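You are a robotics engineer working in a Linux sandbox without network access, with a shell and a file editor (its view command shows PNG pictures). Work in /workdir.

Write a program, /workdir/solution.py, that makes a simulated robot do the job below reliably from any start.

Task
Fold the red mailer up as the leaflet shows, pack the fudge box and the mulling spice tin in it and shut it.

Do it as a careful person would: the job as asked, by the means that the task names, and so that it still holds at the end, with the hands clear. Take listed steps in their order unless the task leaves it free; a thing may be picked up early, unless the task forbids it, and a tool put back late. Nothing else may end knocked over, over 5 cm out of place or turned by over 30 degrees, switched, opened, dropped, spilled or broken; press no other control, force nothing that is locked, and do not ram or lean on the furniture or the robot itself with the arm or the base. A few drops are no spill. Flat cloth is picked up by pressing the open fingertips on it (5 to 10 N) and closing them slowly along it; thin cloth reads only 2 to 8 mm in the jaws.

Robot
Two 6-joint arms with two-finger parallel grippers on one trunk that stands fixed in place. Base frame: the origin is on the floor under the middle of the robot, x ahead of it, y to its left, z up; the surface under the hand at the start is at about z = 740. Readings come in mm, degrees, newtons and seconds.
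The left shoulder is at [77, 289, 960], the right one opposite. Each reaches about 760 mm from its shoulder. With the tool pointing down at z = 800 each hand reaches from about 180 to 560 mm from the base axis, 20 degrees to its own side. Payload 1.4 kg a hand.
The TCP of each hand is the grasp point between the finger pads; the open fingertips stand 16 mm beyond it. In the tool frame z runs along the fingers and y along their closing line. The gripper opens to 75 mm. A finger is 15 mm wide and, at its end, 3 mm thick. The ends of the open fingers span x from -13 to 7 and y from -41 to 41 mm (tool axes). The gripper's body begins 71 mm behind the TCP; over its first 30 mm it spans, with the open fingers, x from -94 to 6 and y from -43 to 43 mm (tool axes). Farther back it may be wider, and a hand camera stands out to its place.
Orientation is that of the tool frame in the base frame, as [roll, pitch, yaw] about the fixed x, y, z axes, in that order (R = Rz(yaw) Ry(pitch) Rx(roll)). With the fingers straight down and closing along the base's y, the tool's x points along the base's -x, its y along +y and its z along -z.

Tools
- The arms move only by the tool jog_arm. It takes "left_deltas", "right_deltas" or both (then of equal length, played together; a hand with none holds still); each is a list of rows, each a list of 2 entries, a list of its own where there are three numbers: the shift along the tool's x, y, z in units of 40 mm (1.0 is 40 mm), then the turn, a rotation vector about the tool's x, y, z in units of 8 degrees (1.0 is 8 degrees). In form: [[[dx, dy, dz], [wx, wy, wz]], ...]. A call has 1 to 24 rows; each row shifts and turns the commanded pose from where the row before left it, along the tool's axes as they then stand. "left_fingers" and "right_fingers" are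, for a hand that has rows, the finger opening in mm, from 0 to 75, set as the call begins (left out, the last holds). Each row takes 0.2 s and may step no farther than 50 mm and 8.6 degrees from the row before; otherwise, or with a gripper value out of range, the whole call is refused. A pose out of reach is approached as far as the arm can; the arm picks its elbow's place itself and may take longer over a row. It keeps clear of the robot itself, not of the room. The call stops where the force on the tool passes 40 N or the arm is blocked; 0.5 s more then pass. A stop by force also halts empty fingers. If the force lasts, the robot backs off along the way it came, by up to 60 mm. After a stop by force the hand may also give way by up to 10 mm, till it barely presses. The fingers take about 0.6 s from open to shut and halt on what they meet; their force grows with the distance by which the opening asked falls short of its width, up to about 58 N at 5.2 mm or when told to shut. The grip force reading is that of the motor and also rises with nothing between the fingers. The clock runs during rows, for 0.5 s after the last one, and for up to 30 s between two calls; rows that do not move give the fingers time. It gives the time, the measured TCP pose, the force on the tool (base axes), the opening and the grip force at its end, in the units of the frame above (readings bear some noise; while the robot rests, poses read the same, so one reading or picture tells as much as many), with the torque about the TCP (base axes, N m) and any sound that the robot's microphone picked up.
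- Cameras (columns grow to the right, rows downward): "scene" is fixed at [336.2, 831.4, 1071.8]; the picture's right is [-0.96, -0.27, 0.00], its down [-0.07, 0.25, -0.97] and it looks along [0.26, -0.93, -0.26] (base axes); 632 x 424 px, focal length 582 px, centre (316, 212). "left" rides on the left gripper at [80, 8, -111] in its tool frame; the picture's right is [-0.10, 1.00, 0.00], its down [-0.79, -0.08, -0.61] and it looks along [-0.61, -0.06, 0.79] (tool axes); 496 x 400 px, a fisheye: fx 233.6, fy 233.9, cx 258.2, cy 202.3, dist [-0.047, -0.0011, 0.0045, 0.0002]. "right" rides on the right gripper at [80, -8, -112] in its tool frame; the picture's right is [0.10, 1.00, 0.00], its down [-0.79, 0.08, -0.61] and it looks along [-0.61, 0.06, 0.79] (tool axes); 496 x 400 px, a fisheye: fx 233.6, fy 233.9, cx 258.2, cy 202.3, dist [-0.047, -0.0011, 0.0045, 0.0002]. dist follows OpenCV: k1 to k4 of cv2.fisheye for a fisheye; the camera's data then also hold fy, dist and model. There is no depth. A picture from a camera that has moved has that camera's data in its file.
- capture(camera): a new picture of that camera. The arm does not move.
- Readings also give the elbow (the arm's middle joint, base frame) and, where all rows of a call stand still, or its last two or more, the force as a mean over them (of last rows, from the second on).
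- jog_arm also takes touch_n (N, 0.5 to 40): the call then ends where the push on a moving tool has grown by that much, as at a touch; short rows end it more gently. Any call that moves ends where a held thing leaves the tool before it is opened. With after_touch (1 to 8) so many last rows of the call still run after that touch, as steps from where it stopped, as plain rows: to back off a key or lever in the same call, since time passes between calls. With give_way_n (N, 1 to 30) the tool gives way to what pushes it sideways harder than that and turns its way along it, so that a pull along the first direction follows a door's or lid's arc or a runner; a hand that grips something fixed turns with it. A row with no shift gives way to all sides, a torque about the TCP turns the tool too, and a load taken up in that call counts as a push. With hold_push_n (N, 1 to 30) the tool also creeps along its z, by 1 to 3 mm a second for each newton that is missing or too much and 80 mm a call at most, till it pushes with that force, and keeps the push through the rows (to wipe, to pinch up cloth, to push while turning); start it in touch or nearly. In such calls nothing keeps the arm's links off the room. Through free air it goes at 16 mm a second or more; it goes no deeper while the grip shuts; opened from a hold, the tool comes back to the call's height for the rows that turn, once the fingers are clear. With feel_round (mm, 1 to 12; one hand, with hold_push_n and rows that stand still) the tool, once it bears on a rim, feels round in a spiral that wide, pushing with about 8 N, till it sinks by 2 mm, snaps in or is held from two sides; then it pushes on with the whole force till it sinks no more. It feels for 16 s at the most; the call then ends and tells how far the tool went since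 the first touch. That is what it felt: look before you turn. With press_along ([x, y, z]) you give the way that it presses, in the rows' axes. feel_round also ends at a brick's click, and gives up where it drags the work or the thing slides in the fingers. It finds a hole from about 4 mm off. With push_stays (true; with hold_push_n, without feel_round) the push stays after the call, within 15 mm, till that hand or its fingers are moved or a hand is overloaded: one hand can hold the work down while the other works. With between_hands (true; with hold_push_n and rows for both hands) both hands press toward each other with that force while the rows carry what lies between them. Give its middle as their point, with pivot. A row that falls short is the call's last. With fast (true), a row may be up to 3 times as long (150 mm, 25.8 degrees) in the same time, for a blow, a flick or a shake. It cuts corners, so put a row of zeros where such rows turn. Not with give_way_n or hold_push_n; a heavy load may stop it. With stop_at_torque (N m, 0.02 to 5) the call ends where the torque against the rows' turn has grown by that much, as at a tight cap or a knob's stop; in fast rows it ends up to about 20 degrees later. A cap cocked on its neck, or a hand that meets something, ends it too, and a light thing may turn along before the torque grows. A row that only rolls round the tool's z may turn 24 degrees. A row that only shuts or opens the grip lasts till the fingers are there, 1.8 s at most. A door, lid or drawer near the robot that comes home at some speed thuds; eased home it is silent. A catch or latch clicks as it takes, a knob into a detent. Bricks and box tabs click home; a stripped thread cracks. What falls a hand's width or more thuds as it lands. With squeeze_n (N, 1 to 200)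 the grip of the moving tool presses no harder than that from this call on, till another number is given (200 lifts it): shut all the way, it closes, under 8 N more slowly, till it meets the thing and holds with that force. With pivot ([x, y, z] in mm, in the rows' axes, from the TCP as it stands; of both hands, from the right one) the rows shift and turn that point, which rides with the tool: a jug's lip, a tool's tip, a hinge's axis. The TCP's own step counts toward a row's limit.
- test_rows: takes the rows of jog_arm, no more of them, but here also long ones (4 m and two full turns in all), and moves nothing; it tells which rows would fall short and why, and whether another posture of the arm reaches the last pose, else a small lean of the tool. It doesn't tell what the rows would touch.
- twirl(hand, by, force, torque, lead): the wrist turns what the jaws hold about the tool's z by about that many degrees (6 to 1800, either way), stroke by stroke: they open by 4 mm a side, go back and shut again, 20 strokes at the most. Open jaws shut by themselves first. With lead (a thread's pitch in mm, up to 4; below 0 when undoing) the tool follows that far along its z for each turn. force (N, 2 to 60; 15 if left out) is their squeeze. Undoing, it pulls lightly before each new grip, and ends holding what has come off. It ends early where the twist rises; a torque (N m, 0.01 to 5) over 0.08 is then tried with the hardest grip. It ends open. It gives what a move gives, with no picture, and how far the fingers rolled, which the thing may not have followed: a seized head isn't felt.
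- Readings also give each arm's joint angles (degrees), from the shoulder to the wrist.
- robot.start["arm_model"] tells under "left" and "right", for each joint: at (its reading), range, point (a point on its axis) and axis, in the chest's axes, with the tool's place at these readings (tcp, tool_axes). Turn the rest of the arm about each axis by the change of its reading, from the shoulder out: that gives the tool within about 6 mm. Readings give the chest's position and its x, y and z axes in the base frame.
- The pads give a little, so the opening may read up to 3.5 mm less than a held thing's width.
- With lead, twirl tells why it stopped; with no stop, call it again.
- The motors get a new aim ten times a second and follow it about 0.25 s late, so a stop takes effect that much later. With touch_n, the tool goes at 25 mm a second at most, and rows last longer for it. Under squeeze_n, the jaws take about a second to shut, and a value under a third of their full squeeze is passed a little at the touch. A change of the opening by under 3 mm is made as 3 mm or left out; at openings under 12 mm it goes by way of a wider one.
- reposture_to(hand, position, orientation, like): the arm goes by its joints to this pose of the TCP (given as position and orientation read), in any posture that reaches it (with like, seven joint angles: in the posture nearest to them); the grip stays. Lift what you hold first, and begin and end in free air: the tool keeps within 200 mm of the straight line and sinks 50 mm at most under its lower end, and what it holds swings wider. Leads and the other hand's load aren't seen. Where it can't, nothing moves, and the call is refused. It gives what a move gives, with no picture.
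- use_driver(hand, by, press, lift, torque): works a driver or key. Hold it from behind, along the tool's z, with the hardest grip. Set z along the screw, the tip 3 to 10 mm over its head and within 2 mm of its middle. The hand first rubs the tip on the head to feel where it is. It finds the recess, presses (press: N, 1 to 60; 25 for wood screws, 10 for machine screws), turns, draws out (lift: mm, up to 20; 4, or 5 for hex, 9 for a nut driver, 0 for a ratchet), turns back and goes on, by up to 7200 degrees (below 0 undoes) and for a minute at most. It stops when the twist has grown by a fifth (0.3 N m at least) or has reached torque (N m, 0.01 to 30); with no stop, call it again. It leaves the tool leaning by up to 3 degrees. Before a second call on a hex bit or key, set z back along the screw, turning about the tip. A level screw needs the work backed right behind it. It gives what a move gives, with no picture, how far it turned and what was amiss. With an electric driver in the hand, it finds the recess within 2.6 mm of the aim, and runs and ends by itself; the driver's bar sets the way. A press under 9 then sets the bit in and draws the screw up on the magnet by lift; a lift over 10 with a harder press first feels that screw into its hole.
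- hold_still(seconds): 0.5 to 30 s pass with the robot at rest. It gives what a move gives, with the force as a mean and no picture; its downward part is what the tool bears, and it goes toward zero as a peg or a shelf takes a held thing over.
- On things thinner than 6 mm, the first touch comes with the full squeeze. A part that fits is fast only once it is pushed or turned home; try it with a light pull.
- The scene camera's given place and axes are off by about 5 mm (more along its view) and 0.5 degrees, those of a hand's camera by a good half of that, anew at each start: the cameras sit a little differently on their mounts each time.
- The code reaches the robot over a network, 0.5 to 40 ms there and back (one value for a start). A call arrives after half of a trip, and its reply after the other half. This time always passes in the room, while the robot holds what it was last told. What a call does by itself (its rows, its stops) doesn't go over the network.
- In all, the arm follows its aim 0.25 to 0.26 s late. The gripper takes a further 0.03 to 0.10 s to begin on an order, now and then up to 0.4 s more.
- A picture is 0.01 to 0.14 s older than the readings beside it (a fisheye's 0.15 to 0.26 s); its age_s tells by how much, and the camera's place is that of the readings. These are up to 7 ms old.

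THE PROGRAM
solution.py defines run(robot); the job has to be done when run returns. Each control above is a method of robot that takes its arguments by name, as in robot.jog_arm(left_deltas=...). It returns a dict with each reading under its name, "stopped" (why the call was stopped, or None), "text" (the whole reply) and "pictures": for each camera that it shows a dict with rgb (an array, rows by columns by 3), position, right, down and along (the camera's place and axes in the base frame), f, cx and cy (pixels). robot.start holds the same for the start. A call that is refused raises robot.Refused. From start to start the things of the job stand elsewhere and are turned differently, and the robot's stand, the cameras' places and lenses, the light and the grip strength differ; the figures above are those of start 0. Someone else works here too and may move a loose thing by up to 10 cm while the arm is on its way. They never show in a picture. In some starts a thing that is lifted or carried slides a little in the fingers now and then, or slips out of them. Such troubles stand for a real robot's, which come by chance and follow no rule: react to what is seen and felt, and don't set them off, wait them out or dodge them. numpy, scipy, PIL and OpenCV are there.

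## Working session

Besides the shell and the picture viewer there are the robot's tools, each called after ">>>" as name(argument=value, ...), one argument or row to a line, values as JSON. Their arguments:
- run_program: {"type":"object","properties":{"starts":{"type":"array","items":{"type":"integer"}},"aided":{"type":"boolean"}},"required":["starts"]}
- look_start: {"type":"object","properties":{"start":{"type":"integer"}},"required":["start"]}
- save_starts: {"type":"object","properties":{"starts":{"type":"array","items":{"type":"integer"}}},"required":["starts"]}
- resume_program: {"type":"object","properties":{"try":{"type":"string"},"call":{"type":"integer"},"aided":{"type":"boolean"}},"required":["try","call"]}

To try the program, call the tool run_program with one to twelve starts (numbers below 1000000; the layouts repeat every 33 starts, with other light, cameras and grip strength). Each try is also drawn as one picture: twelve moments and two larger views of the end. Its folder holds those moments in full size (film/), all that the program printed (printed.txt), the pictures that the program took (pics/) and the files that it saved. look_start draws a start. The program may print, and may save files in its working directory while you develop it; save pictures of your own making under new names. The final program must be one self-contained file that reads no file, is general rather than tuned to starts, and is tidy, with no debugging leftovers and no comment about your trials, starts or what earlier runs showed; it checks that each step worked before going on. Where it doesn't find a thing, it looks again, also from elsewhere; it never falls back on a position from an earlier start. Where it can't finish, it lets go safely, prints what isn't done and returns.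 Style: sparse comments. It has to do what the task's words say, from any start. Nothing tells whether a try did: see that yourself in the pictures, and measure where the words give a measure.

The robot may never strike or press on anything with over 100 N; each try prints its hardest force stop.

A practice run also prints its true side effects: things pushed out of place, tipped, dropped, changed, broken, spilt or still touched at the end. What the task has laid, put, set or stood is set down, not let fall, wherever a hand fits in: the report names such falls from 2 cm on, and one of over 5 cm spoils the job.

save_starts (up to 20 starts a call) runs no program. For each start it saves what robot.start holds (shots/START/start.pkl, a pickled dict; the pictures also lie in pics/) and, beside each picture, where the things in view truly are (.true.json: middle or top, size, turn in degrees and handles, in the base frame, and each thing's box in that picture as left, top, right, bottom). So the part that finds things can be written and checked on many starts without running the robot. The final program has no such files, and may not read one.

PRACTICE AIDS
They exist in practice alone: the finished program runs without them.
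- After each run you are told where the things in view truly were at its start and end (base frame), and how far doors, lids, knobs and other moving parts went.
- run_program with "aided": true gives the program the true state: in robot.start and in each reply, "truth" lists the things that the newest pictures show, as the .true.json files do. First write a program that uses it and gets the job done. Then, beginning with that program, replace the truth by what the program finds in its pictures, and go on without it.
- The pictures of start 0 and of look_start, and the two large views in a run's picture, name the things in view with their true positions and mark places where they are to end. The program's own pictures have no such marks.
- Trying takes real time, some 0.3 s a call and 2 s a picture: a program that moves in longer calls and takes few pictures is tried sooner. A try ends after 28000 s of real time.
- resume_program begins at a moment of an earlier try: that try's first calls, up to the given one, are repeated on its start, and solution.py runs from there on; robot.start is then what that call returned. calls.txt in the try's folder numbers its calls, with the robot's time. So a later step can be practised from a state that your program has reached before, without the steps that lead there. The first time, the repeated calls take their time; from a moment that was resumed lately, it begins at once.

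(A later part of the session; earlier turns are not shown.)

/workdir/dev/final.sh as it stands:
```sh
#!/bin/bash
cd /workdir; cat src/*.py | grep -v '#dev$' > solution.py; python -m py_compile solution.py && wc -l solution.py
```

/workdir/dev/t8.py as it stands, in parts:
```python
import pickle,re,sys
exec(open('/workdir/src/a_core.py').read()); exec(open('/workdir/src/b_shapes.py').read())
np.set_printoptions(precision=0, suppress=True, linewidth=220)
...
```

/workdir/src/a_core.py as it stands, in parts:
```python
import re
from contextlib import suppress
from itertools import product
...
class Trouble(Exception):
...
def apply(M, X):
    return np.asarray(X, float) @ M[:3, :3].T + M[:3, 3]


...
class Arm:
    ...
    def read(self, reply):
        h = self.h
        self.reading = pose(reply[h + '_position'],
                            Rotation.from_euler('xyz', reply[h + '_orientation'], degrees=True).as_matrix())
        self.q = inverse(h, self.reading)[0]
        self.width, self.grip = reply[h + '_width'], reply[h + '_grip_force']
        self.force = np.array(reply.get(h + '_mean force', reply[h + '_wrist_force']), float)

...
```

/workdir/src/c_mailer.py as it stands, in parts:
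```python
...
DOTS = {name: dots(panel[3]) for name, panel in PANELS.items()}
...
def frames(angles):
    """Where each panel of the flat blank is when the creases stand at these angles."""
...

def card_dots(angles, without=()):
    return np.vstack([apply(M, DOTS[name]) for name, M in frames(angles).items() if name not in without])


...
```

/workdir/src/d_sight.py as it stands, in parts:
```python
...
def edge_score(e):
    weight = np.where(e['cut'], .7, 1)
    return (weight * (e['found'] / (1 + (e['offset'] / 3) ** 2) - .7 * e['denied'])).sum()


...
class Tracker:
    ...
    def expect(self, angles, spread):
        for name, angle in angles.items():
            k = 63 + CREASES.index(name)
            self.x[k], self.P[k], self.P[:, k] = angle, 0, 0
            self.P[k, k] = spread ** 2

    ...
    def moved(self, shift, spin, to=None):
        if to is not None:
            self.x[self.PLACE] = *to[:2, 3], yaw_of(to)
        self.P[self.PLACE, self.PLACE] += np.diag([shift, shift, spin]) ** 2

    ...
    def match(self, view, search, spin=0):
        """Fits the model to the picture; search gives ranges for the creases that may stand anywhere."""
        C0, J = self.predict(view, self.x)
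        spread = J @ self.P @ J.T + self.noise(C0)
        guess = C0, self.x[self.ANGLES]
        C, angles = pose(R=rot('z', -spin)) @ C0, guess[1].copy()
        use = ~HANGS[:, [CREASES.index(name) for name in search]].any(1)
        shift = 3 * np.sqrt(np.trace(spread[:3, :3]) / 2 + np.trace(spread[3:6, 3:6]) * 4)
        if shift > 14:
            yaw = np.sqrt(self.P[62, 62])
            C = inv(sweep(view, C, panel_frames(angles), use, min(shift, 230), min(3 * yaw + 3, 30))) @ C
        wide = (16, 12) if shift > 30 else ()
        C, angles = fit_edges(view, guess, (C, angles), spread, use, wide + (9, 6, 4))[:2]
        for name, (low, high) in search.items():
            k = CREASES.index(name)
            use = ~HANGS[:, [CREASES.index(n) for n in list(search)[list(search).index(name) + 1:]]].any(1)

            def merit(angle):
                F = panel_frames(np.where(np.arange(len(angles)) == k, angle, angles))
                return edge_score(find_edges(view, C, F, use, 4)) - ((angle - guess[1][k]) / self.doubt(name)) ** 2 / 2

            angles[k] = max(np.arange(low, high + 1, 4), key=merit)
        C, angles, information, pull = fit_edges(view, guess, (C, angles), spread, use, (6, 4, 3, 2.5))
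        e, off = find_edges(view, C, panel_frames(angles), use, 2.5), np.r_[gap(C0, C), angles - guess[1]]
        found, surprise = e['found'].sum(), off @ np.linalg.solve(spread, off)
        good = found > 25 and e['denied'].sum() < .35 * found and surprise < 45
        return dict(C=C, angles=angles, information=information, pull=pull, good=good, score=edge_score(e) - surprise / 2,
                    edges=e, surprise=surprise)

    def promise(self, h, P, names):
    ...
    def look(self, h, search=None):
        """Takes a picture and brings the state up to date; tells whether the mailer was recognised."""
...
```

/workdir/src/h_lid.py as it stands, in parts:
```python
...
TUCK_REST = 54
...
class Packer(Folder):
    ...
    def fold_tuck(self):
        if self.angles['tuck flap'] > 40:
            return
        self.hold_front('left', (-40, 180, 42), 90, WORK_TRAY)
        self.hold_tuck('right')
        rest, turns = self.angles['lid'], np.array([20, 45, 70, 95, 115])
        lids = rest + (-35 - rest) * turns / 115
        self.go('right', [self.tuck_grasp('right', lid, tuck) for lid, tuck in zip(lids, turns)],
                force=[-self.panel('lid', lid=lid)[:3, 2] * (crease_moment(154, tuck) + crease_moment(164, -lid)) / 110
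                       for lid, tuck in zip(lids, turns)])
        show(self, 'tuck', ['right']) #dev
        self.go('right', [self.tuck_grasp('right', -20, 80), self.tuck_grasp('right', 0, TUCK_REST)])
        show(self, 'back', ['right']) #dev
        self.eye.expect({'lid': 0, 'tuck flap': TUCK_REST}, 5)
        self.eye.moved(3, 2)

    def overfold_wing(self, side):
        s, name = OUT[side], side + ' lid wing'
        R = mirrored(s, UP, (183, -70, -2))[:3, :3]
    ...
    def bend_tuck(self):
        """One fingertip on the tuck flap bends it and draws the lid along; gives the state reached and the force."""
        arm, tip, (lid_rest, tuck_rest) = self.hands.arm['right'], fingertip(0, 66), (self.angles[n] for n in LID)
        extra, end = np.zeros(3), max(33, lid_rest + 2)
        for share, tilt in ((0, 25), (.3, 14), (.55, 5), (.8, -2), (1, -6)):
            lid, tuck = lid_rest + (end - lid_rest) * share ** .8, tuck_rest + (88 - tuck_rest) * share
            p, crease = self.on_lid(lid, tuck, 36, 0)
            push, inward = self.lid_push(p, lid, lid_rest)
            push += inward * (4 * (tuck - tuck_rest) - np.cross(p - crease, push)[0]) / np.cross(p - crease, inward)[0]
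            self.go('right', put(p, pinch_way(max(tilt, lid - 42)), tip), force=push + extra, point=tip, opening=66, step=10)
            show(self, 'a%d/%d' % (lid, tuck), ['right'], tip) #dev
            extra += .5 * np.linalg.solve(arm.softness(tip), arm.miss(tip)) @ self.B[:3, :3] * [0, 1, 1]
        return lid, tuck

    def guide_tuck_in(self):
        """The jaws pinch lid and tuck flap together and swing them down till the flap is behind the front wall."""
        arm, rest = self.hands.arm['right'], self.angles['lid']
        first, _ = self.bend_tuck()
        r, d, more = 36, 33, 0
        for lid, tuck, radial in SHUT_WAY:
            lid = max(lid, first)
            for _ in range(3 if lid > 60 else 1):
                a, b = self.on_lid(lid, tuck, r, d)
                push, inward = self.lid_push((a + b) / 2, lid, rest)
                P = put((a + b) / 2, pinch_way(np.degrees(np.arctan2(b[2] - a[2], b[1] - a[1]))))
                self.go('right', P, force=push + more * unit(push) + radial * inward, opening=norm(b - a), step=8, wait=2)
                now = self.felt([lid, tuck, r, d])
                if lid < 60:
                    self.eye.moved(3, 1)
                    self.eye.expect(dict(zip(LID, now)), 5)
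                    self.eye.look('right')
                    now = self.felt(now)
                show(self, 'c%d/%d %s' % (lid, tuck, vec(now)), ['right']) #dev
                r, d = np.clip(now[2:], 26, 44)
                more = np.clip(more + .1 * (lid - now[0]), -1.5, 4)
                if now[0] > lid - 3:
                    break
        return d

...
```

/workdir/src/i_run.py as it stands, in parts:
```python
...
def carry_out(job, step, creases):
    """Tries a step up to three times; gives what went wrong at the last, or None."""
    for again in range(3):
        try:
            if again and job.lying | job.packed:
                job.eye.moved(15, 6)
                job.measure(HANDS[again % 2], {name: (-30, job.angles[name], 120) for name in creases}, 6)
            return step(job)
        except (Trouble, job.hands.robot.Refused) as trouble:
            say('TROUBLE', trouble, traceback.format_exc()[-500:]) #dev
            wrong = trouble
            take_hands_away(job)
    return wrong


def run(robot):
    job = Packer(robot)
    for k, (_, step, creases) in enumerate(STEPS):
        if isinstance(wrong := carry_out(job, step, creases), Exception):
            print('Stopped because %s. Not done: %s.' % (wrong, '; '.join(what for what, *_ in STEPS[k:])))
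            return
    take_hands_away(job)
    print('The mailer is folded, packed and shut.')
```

```bash
cd /workdir && sed -n '1,/    def match(/p' src/d_sight.py; sed -n '/    def promise/,/    def look/p' src/d_sight.py; sed -n '/masks = \[(green > level)/,/^def find_item/p' src/d_sight.py
```

```text
# ---------------------------------------------------------------- sight

class View:
    """A hand's picture with the light's colour cast taken out and the robot's own parts masked."""

    def __init__(self, hands, h):
        self.arm = arm = hands.arm[h]
        self.pic = pic = hands.picture(h)
        self.q, self.load = arm.q.copy(), arm.load.copy()
        rgb = pic['rgb'].astype(np.float32)
        if arm.white is None:
            low = rgb.min(2)
            white = np.median(rgb[low > np.percentile(low, 70)], 0)
            arm.white = white / white.mean()
        r, g, b = cv2.split(cv2.GaussianBlur(rgb / arm.white, (0, 0), .6))
        self.blue, self.warm, self.tan = b, (r - b) / (r + b + 15), (g - b) / (r + 25)
        self.green = (g - r) / (g + r + 15)
        self.free = clear_of_robot(self.camera(), arm, hands.arm[OTHER[h]])
        self.card = (self.warm > .33) & (r > 1.15 * g)
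        self.light = (self.warm < .15) & (b > .45 * np.percentile(b, 95))

    def camera(self, cal=None):
        return self.arm.camera(self.q, cal, self.load)


def clear_of_robot(C, arm, mate):
    """The pixels that show neither the camera's own hand nor the other arm."""
    rows, columns = arm.lens['rgb'].shape[:2]
    v = rays(arm.lens, C, np.stack(np.meshgrid(np.arange(3.5, columns, 8), np.arange(3.5, rows, 8)), -1))
    balls = arm_balls(mate.h, mate.q, mate.width)
    way = apply(mate.now() @ inv(mate.reading), balls[:, :3]) - C[:3, 3]
    hidden = (v @ way.T > np.sqrt(np.maximum((way ** 2).sum(1) - (balls[:, 3] + 4) ** 2, 0))).any(2) | (v @ C[:3, 2] < .52)
    hidden = cv2.resize(hidden.astype(np.uint8), (columns, rows), interpolation=cv2.INTER_NEAREST)
    for corners, _ in hand_hulls(arm.width)[:5]:
        a, b = np.triu_indices(len(corners))
        pixels = project(arm.lens, arm.mount, (corners[a] + corners[b]) / 2)
        cv2.fillConvexPoly(hidden, cv2.convexHull(np.round(pixels).astype(np.int32)), 1)
    return 1 - cv2.dilate(hidden, np.ones((7, 7), np.uint8))


def card_edges(F, eye, use):
    """Points of the outline against the background and of cut edges that face the eye."""
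    rows = np.nonzero(use[RIM[:, 5].astype(int)])[0]
    M = F[RIM[rows, 5].astype(int)]
    mid = M[:, :3, 3] + M[:, :3, 0] * RIM[rows, :1] + M[:, :3, 1] * RIM[rows, 1:2] + 1.5 * M[:, :3, 2]
    out, face = M[:, :3, 0] * RIM[rows, 2:3] + M[:, :3, 1] * RIM[rows, 3:4], M[:, :3, 2]
    along, ray = np.cross(face, out), mid - eye
    across = np.cross(along, ray)
    across *= np.sign((across * out).sum(1, keepdims=True) + 1e-9) / (norm(across, axis=1, keepdims=True) + 1e-9)
    X = mid + 1.5 * face * np.sign((across * face).sum(1, keepdims=True))
    broad = norm(np.cross(along, ray), axis=1) > .3 * norm(ray, axis=1)
    outline = broad & np.isinf(first_hit(F, eye, np.r_[X + .9 * across, X + 4 * across])).reshape(2, -1).all(0)
    cut = broad & CUT[rows] & ((out * ray).sum(1) < -.4 * norm(ray, axis=1))
    cut[cut] = ((first_hit(F, eye, mid[cut] + 1.5 * out[cut]) > .99)
                & (np.abs(first_hit(F, eye, mid[cut] + 5 * out[cut]) - 1) > .02))
    both = lambda a, b: np.r_[a[outline], b[cut]]
    return both(X, mid), both(along, along), both(across, across), both(rows, rows), both(~outline, cut)


def edges_in_view(lens, free, C, F, use):
    """The edge points that a camera has in view, with their pixels, ways along and across, and pixels per mm."""
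    X, along, across, rows, cut = card_edges(F, C[:3, 3], use)
    u = project(lens, C, X)
    keep = sample(free, u) > .5
    X, along, across, rows, cut, u = (a[keep] for a in (X, along, across, rows, cut, u))
    t = project(lens, C, X + along) - u
    n = np.c_[t[:, 1], -t[:, 0]] / (norm(t, axis=1, keepdims=True) + 1e-9)
    n *= np.sign(((project(lens, C, X + across) - u) * n).sum(1, keepdims=True))
    slope = np.column_stack([((project(lens, C, X + .1 * e) - u) * n).sum(1) * 10 for e in np.eye(3)])
    return dict(X=X, rows=rows, cut=cut, u=u, t=t, n=n, slope=slope)


def edge_jacobian(e, chosen, C, F):
    """How the chosen points move across their edges with the camera and the creases, and their variance."""
    X, g, rows, cut = (e[k][chosen] for k in ('X', 'slope', 'rows', 'cut'))
    pivots = np.einsum('kij,kj->ki', F[1:, :3, :3], PIVOTS[1:]) + F[1:, :3, 3]
    axes = np.einsum('kij,kj->ki', F[1:, :3, :3], AXES[1:])
    swing = np.einsum('nkj,nj->nk', np.cross(axes, X[:, None] - pivots), g) * HANGS[RIM[rows, 5].astype(int)]
    _, side, count = np.unique(RIM[rows, 4] + 20 * RIM[rows, 5], return_inverse=True, return_counts=True)
    return (np.c_[-g @ C[:3, :3], np.radians(np.c_[np.cross(g, X - C[:3, 3]) @ C[:3, :3], swing])],
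            (.3 + .3 * cut + .2 * (g * g).sum(1)) * (1 + count[side] / 3))


def find_edges(view, C, F, use, reach):
    """Adds to each edge point its pixel offset, whether it was found, and whether the picture denies it."""
    e = edges_in_view(view.pic, view.free, C, F, use)
    u, t, n, cut = e['u'], e['t'], e['n'], e['cut']
    s = np.arange(-reach - 3.5, reach + 3.6, .5)
    line = u[:, None] + n[:, None] * s[:, None]
    blue, warm, tan = (np.mean([sample(image, line + k * t[:, None]) for k in ks], 0) for image, ks in (
        (view.blue, (-1.5, 0, 1.5)), (view.warm, (-1.5, 0, 1.5)), (view.tan, (-3, -1.5, 0, 1.5, 3))))
    inner, before, at, after, outer = slice(0, -14), slice(6, -8), slice(7, -7), slice(8, -6), slice(14, None)
    level = (blue[:, inner] + blue[:, outer]) / 2
    step = ((warm[:, inner] > .25) & (warm[:, outer] < .16) & (blue[:, outer] > 1.6 * blue[:, inner] + 12)
            & (blue[:, at] <= level) & (blue[:, after] > level))
    step_at = .5 * (level - blue[:, at]) / np.maximum(blue[:, after] - blue[:, at], 1e-3)
    ridge = ((tan[:, at] - np.maximum(tan[:, inner], tan[:, outer]) > .035) & (warm[:, at] > .15)
             & (tan[:, at] >= tan[:, before]) & (tan[:, at] > tan[:, after]))
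    ridge_at = .25 * (tan[:, after] - tan[:, before]) / np.maximum(2 * tan[:, at] - tan[:, after] - tan[:, before], 1e-6)
    seen = np.where(cut[:, None], ridge, step) & (sample(view.free, line[:, at]) > .5)
    offsets = s[at] + np.where(cut[:, None], ridge_at, step_at)
    i, j = np.arange(len(u)), np.where(seen, np.abs(offsets), 1e9).argmin(1)
    found, middle = seen[i, j], len(s) // 2
    on = lambda mask, k: sample(mask, line[:, middle + k]) > .5
    denied = ~found & np.where(cut, on(view.card, 0) | on(view.light, 0), on(view.card, 6) | on(view.light, -6))
    return dict(e, offset=offsets[i, j], found=found, denied=denied)


def edge_score(e):
    weight = np.where(e['cut'], .7, 1)
    return (weight * (e['found'] / (1 + (e['offset'] / 3) ** 2) - .7 * e['denied'])).sum()


def panel_frames(angles):
    return np.array(list(frames(dict(zip(CREASES, angles))).values()))


def fit_edges(view, guess, start, spread, use, reaches):
    """Fits the camera's pose in the mailer's frame and the creases' angles; gives them with their information."""
    (C0, angles0), (C, angles) = guess, start
    prior = inv(spread)
    for reach in reaches:
        F = panel_frames(angles)
        e = find_edges(view, C, F, use, reach)
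        (J, variance), offset = edge_jacobian(e, e['found'], C, F), e['offset'][e['found']]
        off, d = np.r_[gap(C0, C), angles - angles0], np.zeros(len(prior))
        for scale in (.6, .4, .3, .3):
            w = 1 / variance / (1 + ((offset - J @ d) / max(1, scale * reach)) ** 2) ** 2
            information = (J.T * w) @ J
            d = np.linalg.solve(prior + information, (J.T * w) @ offset - prior @ off)
        pull = (J.T * w) @ (offset - J @ d)
        C, angles = C @ nudge(d[:6]), angles + d[6:]
    return C, angles, information, pull


def sweep(view, C, F, use, shift, spin):
    """Searches for the slide and turn on the table that lays the model over the red in the picture."""
    X, _, across, _, cut = card_edges(F, C[:3, 3], use)
    X, across = X[~cut][::2], across[~cut][::2]
    body = np.vstack([apply(M, DOTS[name][::40]) for M, name, wanted in zip(F, NAMES, use) if wanted])
    points = np.r_[X + 6 * across, X - 6 * across, body]
    signs = np.r_[-np.ones(len(X)), np.ones(len(X) + len(body))]
    image = np.pad((view.card.astype(np.float32) - view.light) * view.free, 1)
    random = np.random.default_rng(0)
    size = np.array([shift, shift, spin])
    trials = np.r_[np.zeros((1, 3)), random.uniform(-1, 1, (int(np.clip(shift ** 2 * spin / 300, 300, 9000)), 3)) * size]
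    for jitter in (.12, .06, .03, .015, 0):
        c, s = np.cos(np.radians(trials[:, 2:])), np.sin(np.radians(trials[:, 2:]))
        moved = np.stack([c * points[:, 0] - s * points[:, 1] + trials[:, :1], s * points[:, 0] + c * points[:, 1]
                          + trials[:, 1:2], 0 * c + points[:, 2]], -1)
        u = np.clip(np.round(project(view.pic, C, moved)) + 1, 0, np.array(image.shape[::-1]) - 1).astype(int)
        scores = image[u[..., 1], u[..., 0]] @ signs / len(signs) - .01 * ((trials / size) ** 2).sum(1)
        best = trials[np.argsort(-scores)[:25]]
        trials = np.r_[best, np.repeat(best, 12, 0) + random.normal(size=(300, 3)) * jitter * np.clip(size, 15, [130, 130, 70])]
    return pose([*best[0, :2], 0], rot('z', best[0, 2]))


class Tracker:
    """Kalman filter over both arms' calibration, the mailer's place and its creases' angles."""
    CAL = {'left': slice(0, 30), 'right': slice(30, 60)}
    PLACE, ANGLES = slice(60, 63), slice(63, None)

    def __init__(self, hands):
        self.hands = hands
        self.x = np.r_[CAL_MEAN, CAL_MEAN, 400, 0, 0, np.zeros(len(CREASES))]
        self.P = np.diag(np.r_[CAL_SPREAD, CAL_SPREAD, 200, 200, 180, np.full(len(CREASES), .2)] ** 2)
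        self.rocking, self.table_edge = .1, 290

    @property
    def B(self):
        return planar(*self.x[self.PLACE])

    @property
    def angles(self):
        return dict(zip(CREASES, self.x[self.ANGLES]))

    def doubt(self, name):
        k = 63 + CREASES.index(name)
        return np.sqrt(self.P[k, k])

    def expect(self, angles, spread):
        for name, angle in angles.items():
            k = 63 + CREASES.index(name)
            self.x[k], self.P[k], self.P[:, k] = angle, 0, 0
            self.P[k, k] = spread ** 2

    def loosen(self, spread, *names):
        for name in names:
            k = 63 + CREASES.index(name)
            self.P[k, k] += spread ** 2

    def moved(self, shift, spin, to=None):
        if to is not None:
            self.x[self.PLACE] = *to[:2, 3], yaw_of(to)
        self.P[self.PLACE, self.PLACE] += np.diag([shift, shift, spin]) ** 2

    def predict(self, view, x):
        """The camera in the mailer's frame, and how it and the angles change with the state."""
        seen_from = lambda x: inv(planar(*x[self.PLACE])) @ view.camera(x[self.CAL[view.arm.h]])
        C, J = seen_from(x), np.zeros((6 + len(CREASES), len(x)))
        for k in np.r_[self.CAL[view.arm.h], self.PLACE]:
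            J[:6, k] = gap(C, seen_from(x + .01 * (np.arange(len(x)) == k))) / .01
        J[6:, self.ANGLES] = np.eye(len(CREASES))
        return C, J

    def noise(self, C):
        rock = np.column_stack([gap(C, nudge(v) @ C) for v in np.diag([0, 0, 1.5, 1, 1, 0]) * self.rocking])
        N = np.diag(np.r_[[.4] * 3, [.1] * 3, [.3] * len(CREASES)] ** 2)
        N[:6, :6] += rock @ rock.T
        return N

    def match(self, view, search, spin=0):
    def promise(self, h, P, names):
        """The largest doubt about these creases that a look from this hand pose would leave."""
        arm, F = self.hands.arm[h], panel_frames(self.x[self.ANGLES])
        W = P @ arm.mount
        C = inv(self.B) @ W
        e = edges_in_view(arm.lens, clear_of_robot(W, arm, self.hands.arm[OTHER[h]]), C, F, np.ones(len(NAMES), bool))
        ray = rays(arm.lens, W, e['u'])
        on_light = W[0, 3] + ray[:, 0] * (W[2, 3] - TABLE) / np.maximum(-ray[:, 2], 1e-3) > self.table_edge + 15
        J, variance = edge_jacobian(e, on_light | e['cut'], C, F)
        prior = np.diag(np.r_[[4] * 3, [1] * 3, np.sqrt(np.diag(self.P)[self.ANGLES]) + .3] ** -2)
        doubts = np.sqrt(np.diag(inv(prior + (J.T / (variance * (1 + 2 * e['cut'][on_light | e['cut']]))) @ J)))
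        return max([norm(doubts[:3])] + [doubts[6 + CREASES.index(name)] for name in names])

    def absorb(self, view, fit):
        one = np.eye(len(fit['pull']))
        soften = inv(one + fit['information'] @ self.noise(fit['C']))
        information, pull = soften @ fit['information'], soften @ fit['pull']
        x = self.x.copy()
        x[self.PLACE] = *(B := view.camera() @ inv(fit['C']))[:2, 3], x[62] + wrap(yaw_of(B) - x[62])
        for _ in range(3):
            C, J = self.predict(view, x)
            gain = self.P @ J.T @ inv(one + information @ J @ self.P @ J.T)
            off = np.r_[gap(fit['C'], C), x[self.ANGLES] - fit['angles']] + J @ (self.x - x)
            x = self.x + gain @ (pull - information @ off)
        P = self.P - gain @ information @ J @ self.P
        self.x, self.P = x, (P + P.T) / 2
        for h, arm in self.hands.arm.items():
            before = arm.now()
            arm.cal = x[self.CAL[h]].copy()
            arm.goal = arm.now() @ inv(before) @ arm.goal

    def look(self, h, search=None):
        masks = [(green > level) & (tan > -.02) for level in (.07, .14)]
    a, b, _ = ITEMS[name]['size']
    open_view = cv2.erode(free.astype(np.uint8), square(7))
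    for mask in masks:
        mask = cv2.morphologyEx((mask & free).astype(np.uint8), cv2.MORPH_CLOSE, square(3))
        for contour in cv2.findContours(cv2.morphologyEx(mask, cv2.MORPH_OPEN, square(5)), cv2.RETR_EXTERNAL,
                                        cv2.CHAIN_APPROX_NONE)[0]:
            area, cells = cv2.contourArea(contour), contour[:, 0]
            if not .3 < area * CELL ** 2 / (a * b) < 4 or area < .75 * cv2.contourArea(cv2.convexHull(contour)):
                continue
            filled = cv2.drawContours(np.zeros_like(mask), [contour], 0, 1, -1)
            around = (cv2.dilate(filled, square(21)) > cv2.dilate(filled, square(9))) & free
            inside = filled > 0
            lettered = np.median(texture[inside]) > .009 and np.percentile(tan[inside], 80) > .03
            if around.any() and lettered and (height > TABLE + 10 or ground[around].mean() > .93):
                yield cells * CELL + CORNER, open_view[cells[:, 1], cells[:, 0]] > 0


def item_corners(size):
    return np.array(block((-size[0] / 2, -size[1] / 2, 0), (size[0] / 2, size[1] / 2, size[2])))


def find_item(view, name, plausible, floor=TABLE):
```

```bash
cd /workdir && python - <<'EOF'
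def sub(p,a,b):
    s=open(p).read(); assert s.count(a)==1,(p,a,s.count(a)); open(p,'w').write(s.replace(a,b))
sub('src/a_core.py','import re\n','''"""Folds the red mailer, packs the fudge box and the spice tin in it and shuts it.

The hand cameras' pictures are matched with a model of the blank; one filter keeps the mailer's place, the angles of
its creases and the arms' true geometry. Card springs back, so each crease is bent too far and then measured.
Lengths are in mm, angles in degrees, forces in N.
"""
import re
''')
sub('src/d_sight.py','''        return dict(C=C, angles=angles, information=information, pull=pull, good=good, score=edge_score(e) - surprise / 2,
                    edges=e, surprise=surprise)''','''        return dict(C=C, angles=angles, information=information, pull=pull,
                    edges=e, surprise=surprise, #dev
                    good=good, score=edge_score(e) - surprise / 2)''')
sub('src/c_mailer.py','''def card_dots(angles, without=()):
    return np.vstack([apply(M, DOTS[name]) for name, M in frames(angles).items() if name not in without])''','''def card_dots(angles):
    return np.vstack([apply(M, DOTS[name]) for name, M in frames(angles).items()])''')
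sub('src/h_lid.py','draws the lid along; gives the state reached and the force."""','draws the lid along; gives the lid\'s angle."""')
sub('src/h_lid.py','''        return lid, tuck

''','''        return end

''')
sub('src/h_lid.py','first, _ = self.bend_tuck()','first = self.bend_tuck()')
sub('src/h_lid.py','''        self.eye.expect({'lid': 0, 'tuck flap': TUCK_REST}, 5)
        self.eye.moved(3, 2)
''','''        self.eye.expect({'lid': 0, 'tuck flap': TUCK_REST}, 5)
        self.eye.moved(3, 2)
        if self.hands.arm['right'].width < 1 or not self.eye.look('right'):
            raise Trouble('the tuck flap does not follow the hand')
''')
sub('src/i_run.py','except (Trouble, job.hands.robot.Refused) as trouble:','except Exception as trouble:')
sub('src/i_run.py','if isinstance(wrong := carry_out(job, step, creases), Exception):','if wrong := carry_out(job, step, creases):')
sub('src/i_run.py','''            return step(job)
''','''            step(job)
            return None
''')
EOF
grep -n "without" src/*.py dev/dv.py | head; dev/final.sh; python - <<'EOF'
import ast,re,collections
s=open('/workdir/solution.py').read(); t=ast.parse(s)
names=collections.Counter(re.findall(r'[A-Za-z_]\w*',s))
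defs=[n.name for n in ast.walk(t) if isinstance(n,(ast.FunctionDef,ast.ClassDef))]+[x.id for n in t.body if isinstance(n,ast.Assign) for g in n.targets for x in ast.walk(g) if isinstance(x,ast.Name)]
print('unused:',[d for d in defs if names[d]<2])
for f in ast.walk(t):
    if isinstance(f,ast.FunctionDef):
        st={x.id for x in ast.walk(f) if isinstance(x,ast.Name) and isinstance(x.ctx,ast.Store)}|{a.arg for a in f.args.args}
        ld={x.id for x in ast.walk(f) if isinstance(x,ast.Name) and isinstance(x.ctx,ast.Load)}
        if u:=st-ld-{'_','self'}: print(f.name,u)
import builtins
known=set(dir(builtins))|set(defs)|{x.id for x in ast.walk(t) if isinstance(x,ast.Name) and isinstance(x.ctx,ast.Store)}|{a.arg for a in ast.walk(t) if isinstance(a,ast.arg)}|{(a.asname or a.name) for n in ast.walk(t) if isinstance(n,(ast.Import,ast.ImportFrom)) for a in n.names}|{h.name for h in ast.walk(t) if isinstance(h,ast.ExceptHandler)}
print('undefined:',{x.id for x in ast.walk(t) if isinstance(x,ast.Name)}-known)
print('attrs once:',[a for a in {x.attr for x in ast.walk(t) if isinstance(x,ast.Attribute) and isinstance(x.ctx,ast.Store)} if not any(isinstance(x,ast.Attribute) and x.attr==a and isinstance(x.ctx,ast.Load) for x in ast.walk(t))])
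print('long lines:',sum(len(l)>130 for l in s.split('\n')),max(map(len,s.split('\n'))), re.findall(r'\b(open|pickle|truth|print)\(',s))
EOF
```

```text
2155 solution.py
unused: ['on_plane']
solve {'margin'}
guide_tuck_in {'arm'}
undefined: set()
attrs once: ['force']
long lines: 3 147 ['print', 'print']
```

```bash
cd /workdir && wc -l src/*.py && cat dev/final.sh
```

```text
   449 src/a_core.py
    67 src/b_shapes.py
   102 src/c_mailer.py
   394 src/d_sight.py
   176 src/e_motion.py
   281 src/f_items.py
   384 src/g_tray.py
   275 src/h_lid.py
    65 src/i_run.py
  2193 total
#!/bin/bash
cd /workdir; cat src/*.py | grep -v '#dev$' > solution.py; python -m py_compile solution.py && wc -l solution.py
```

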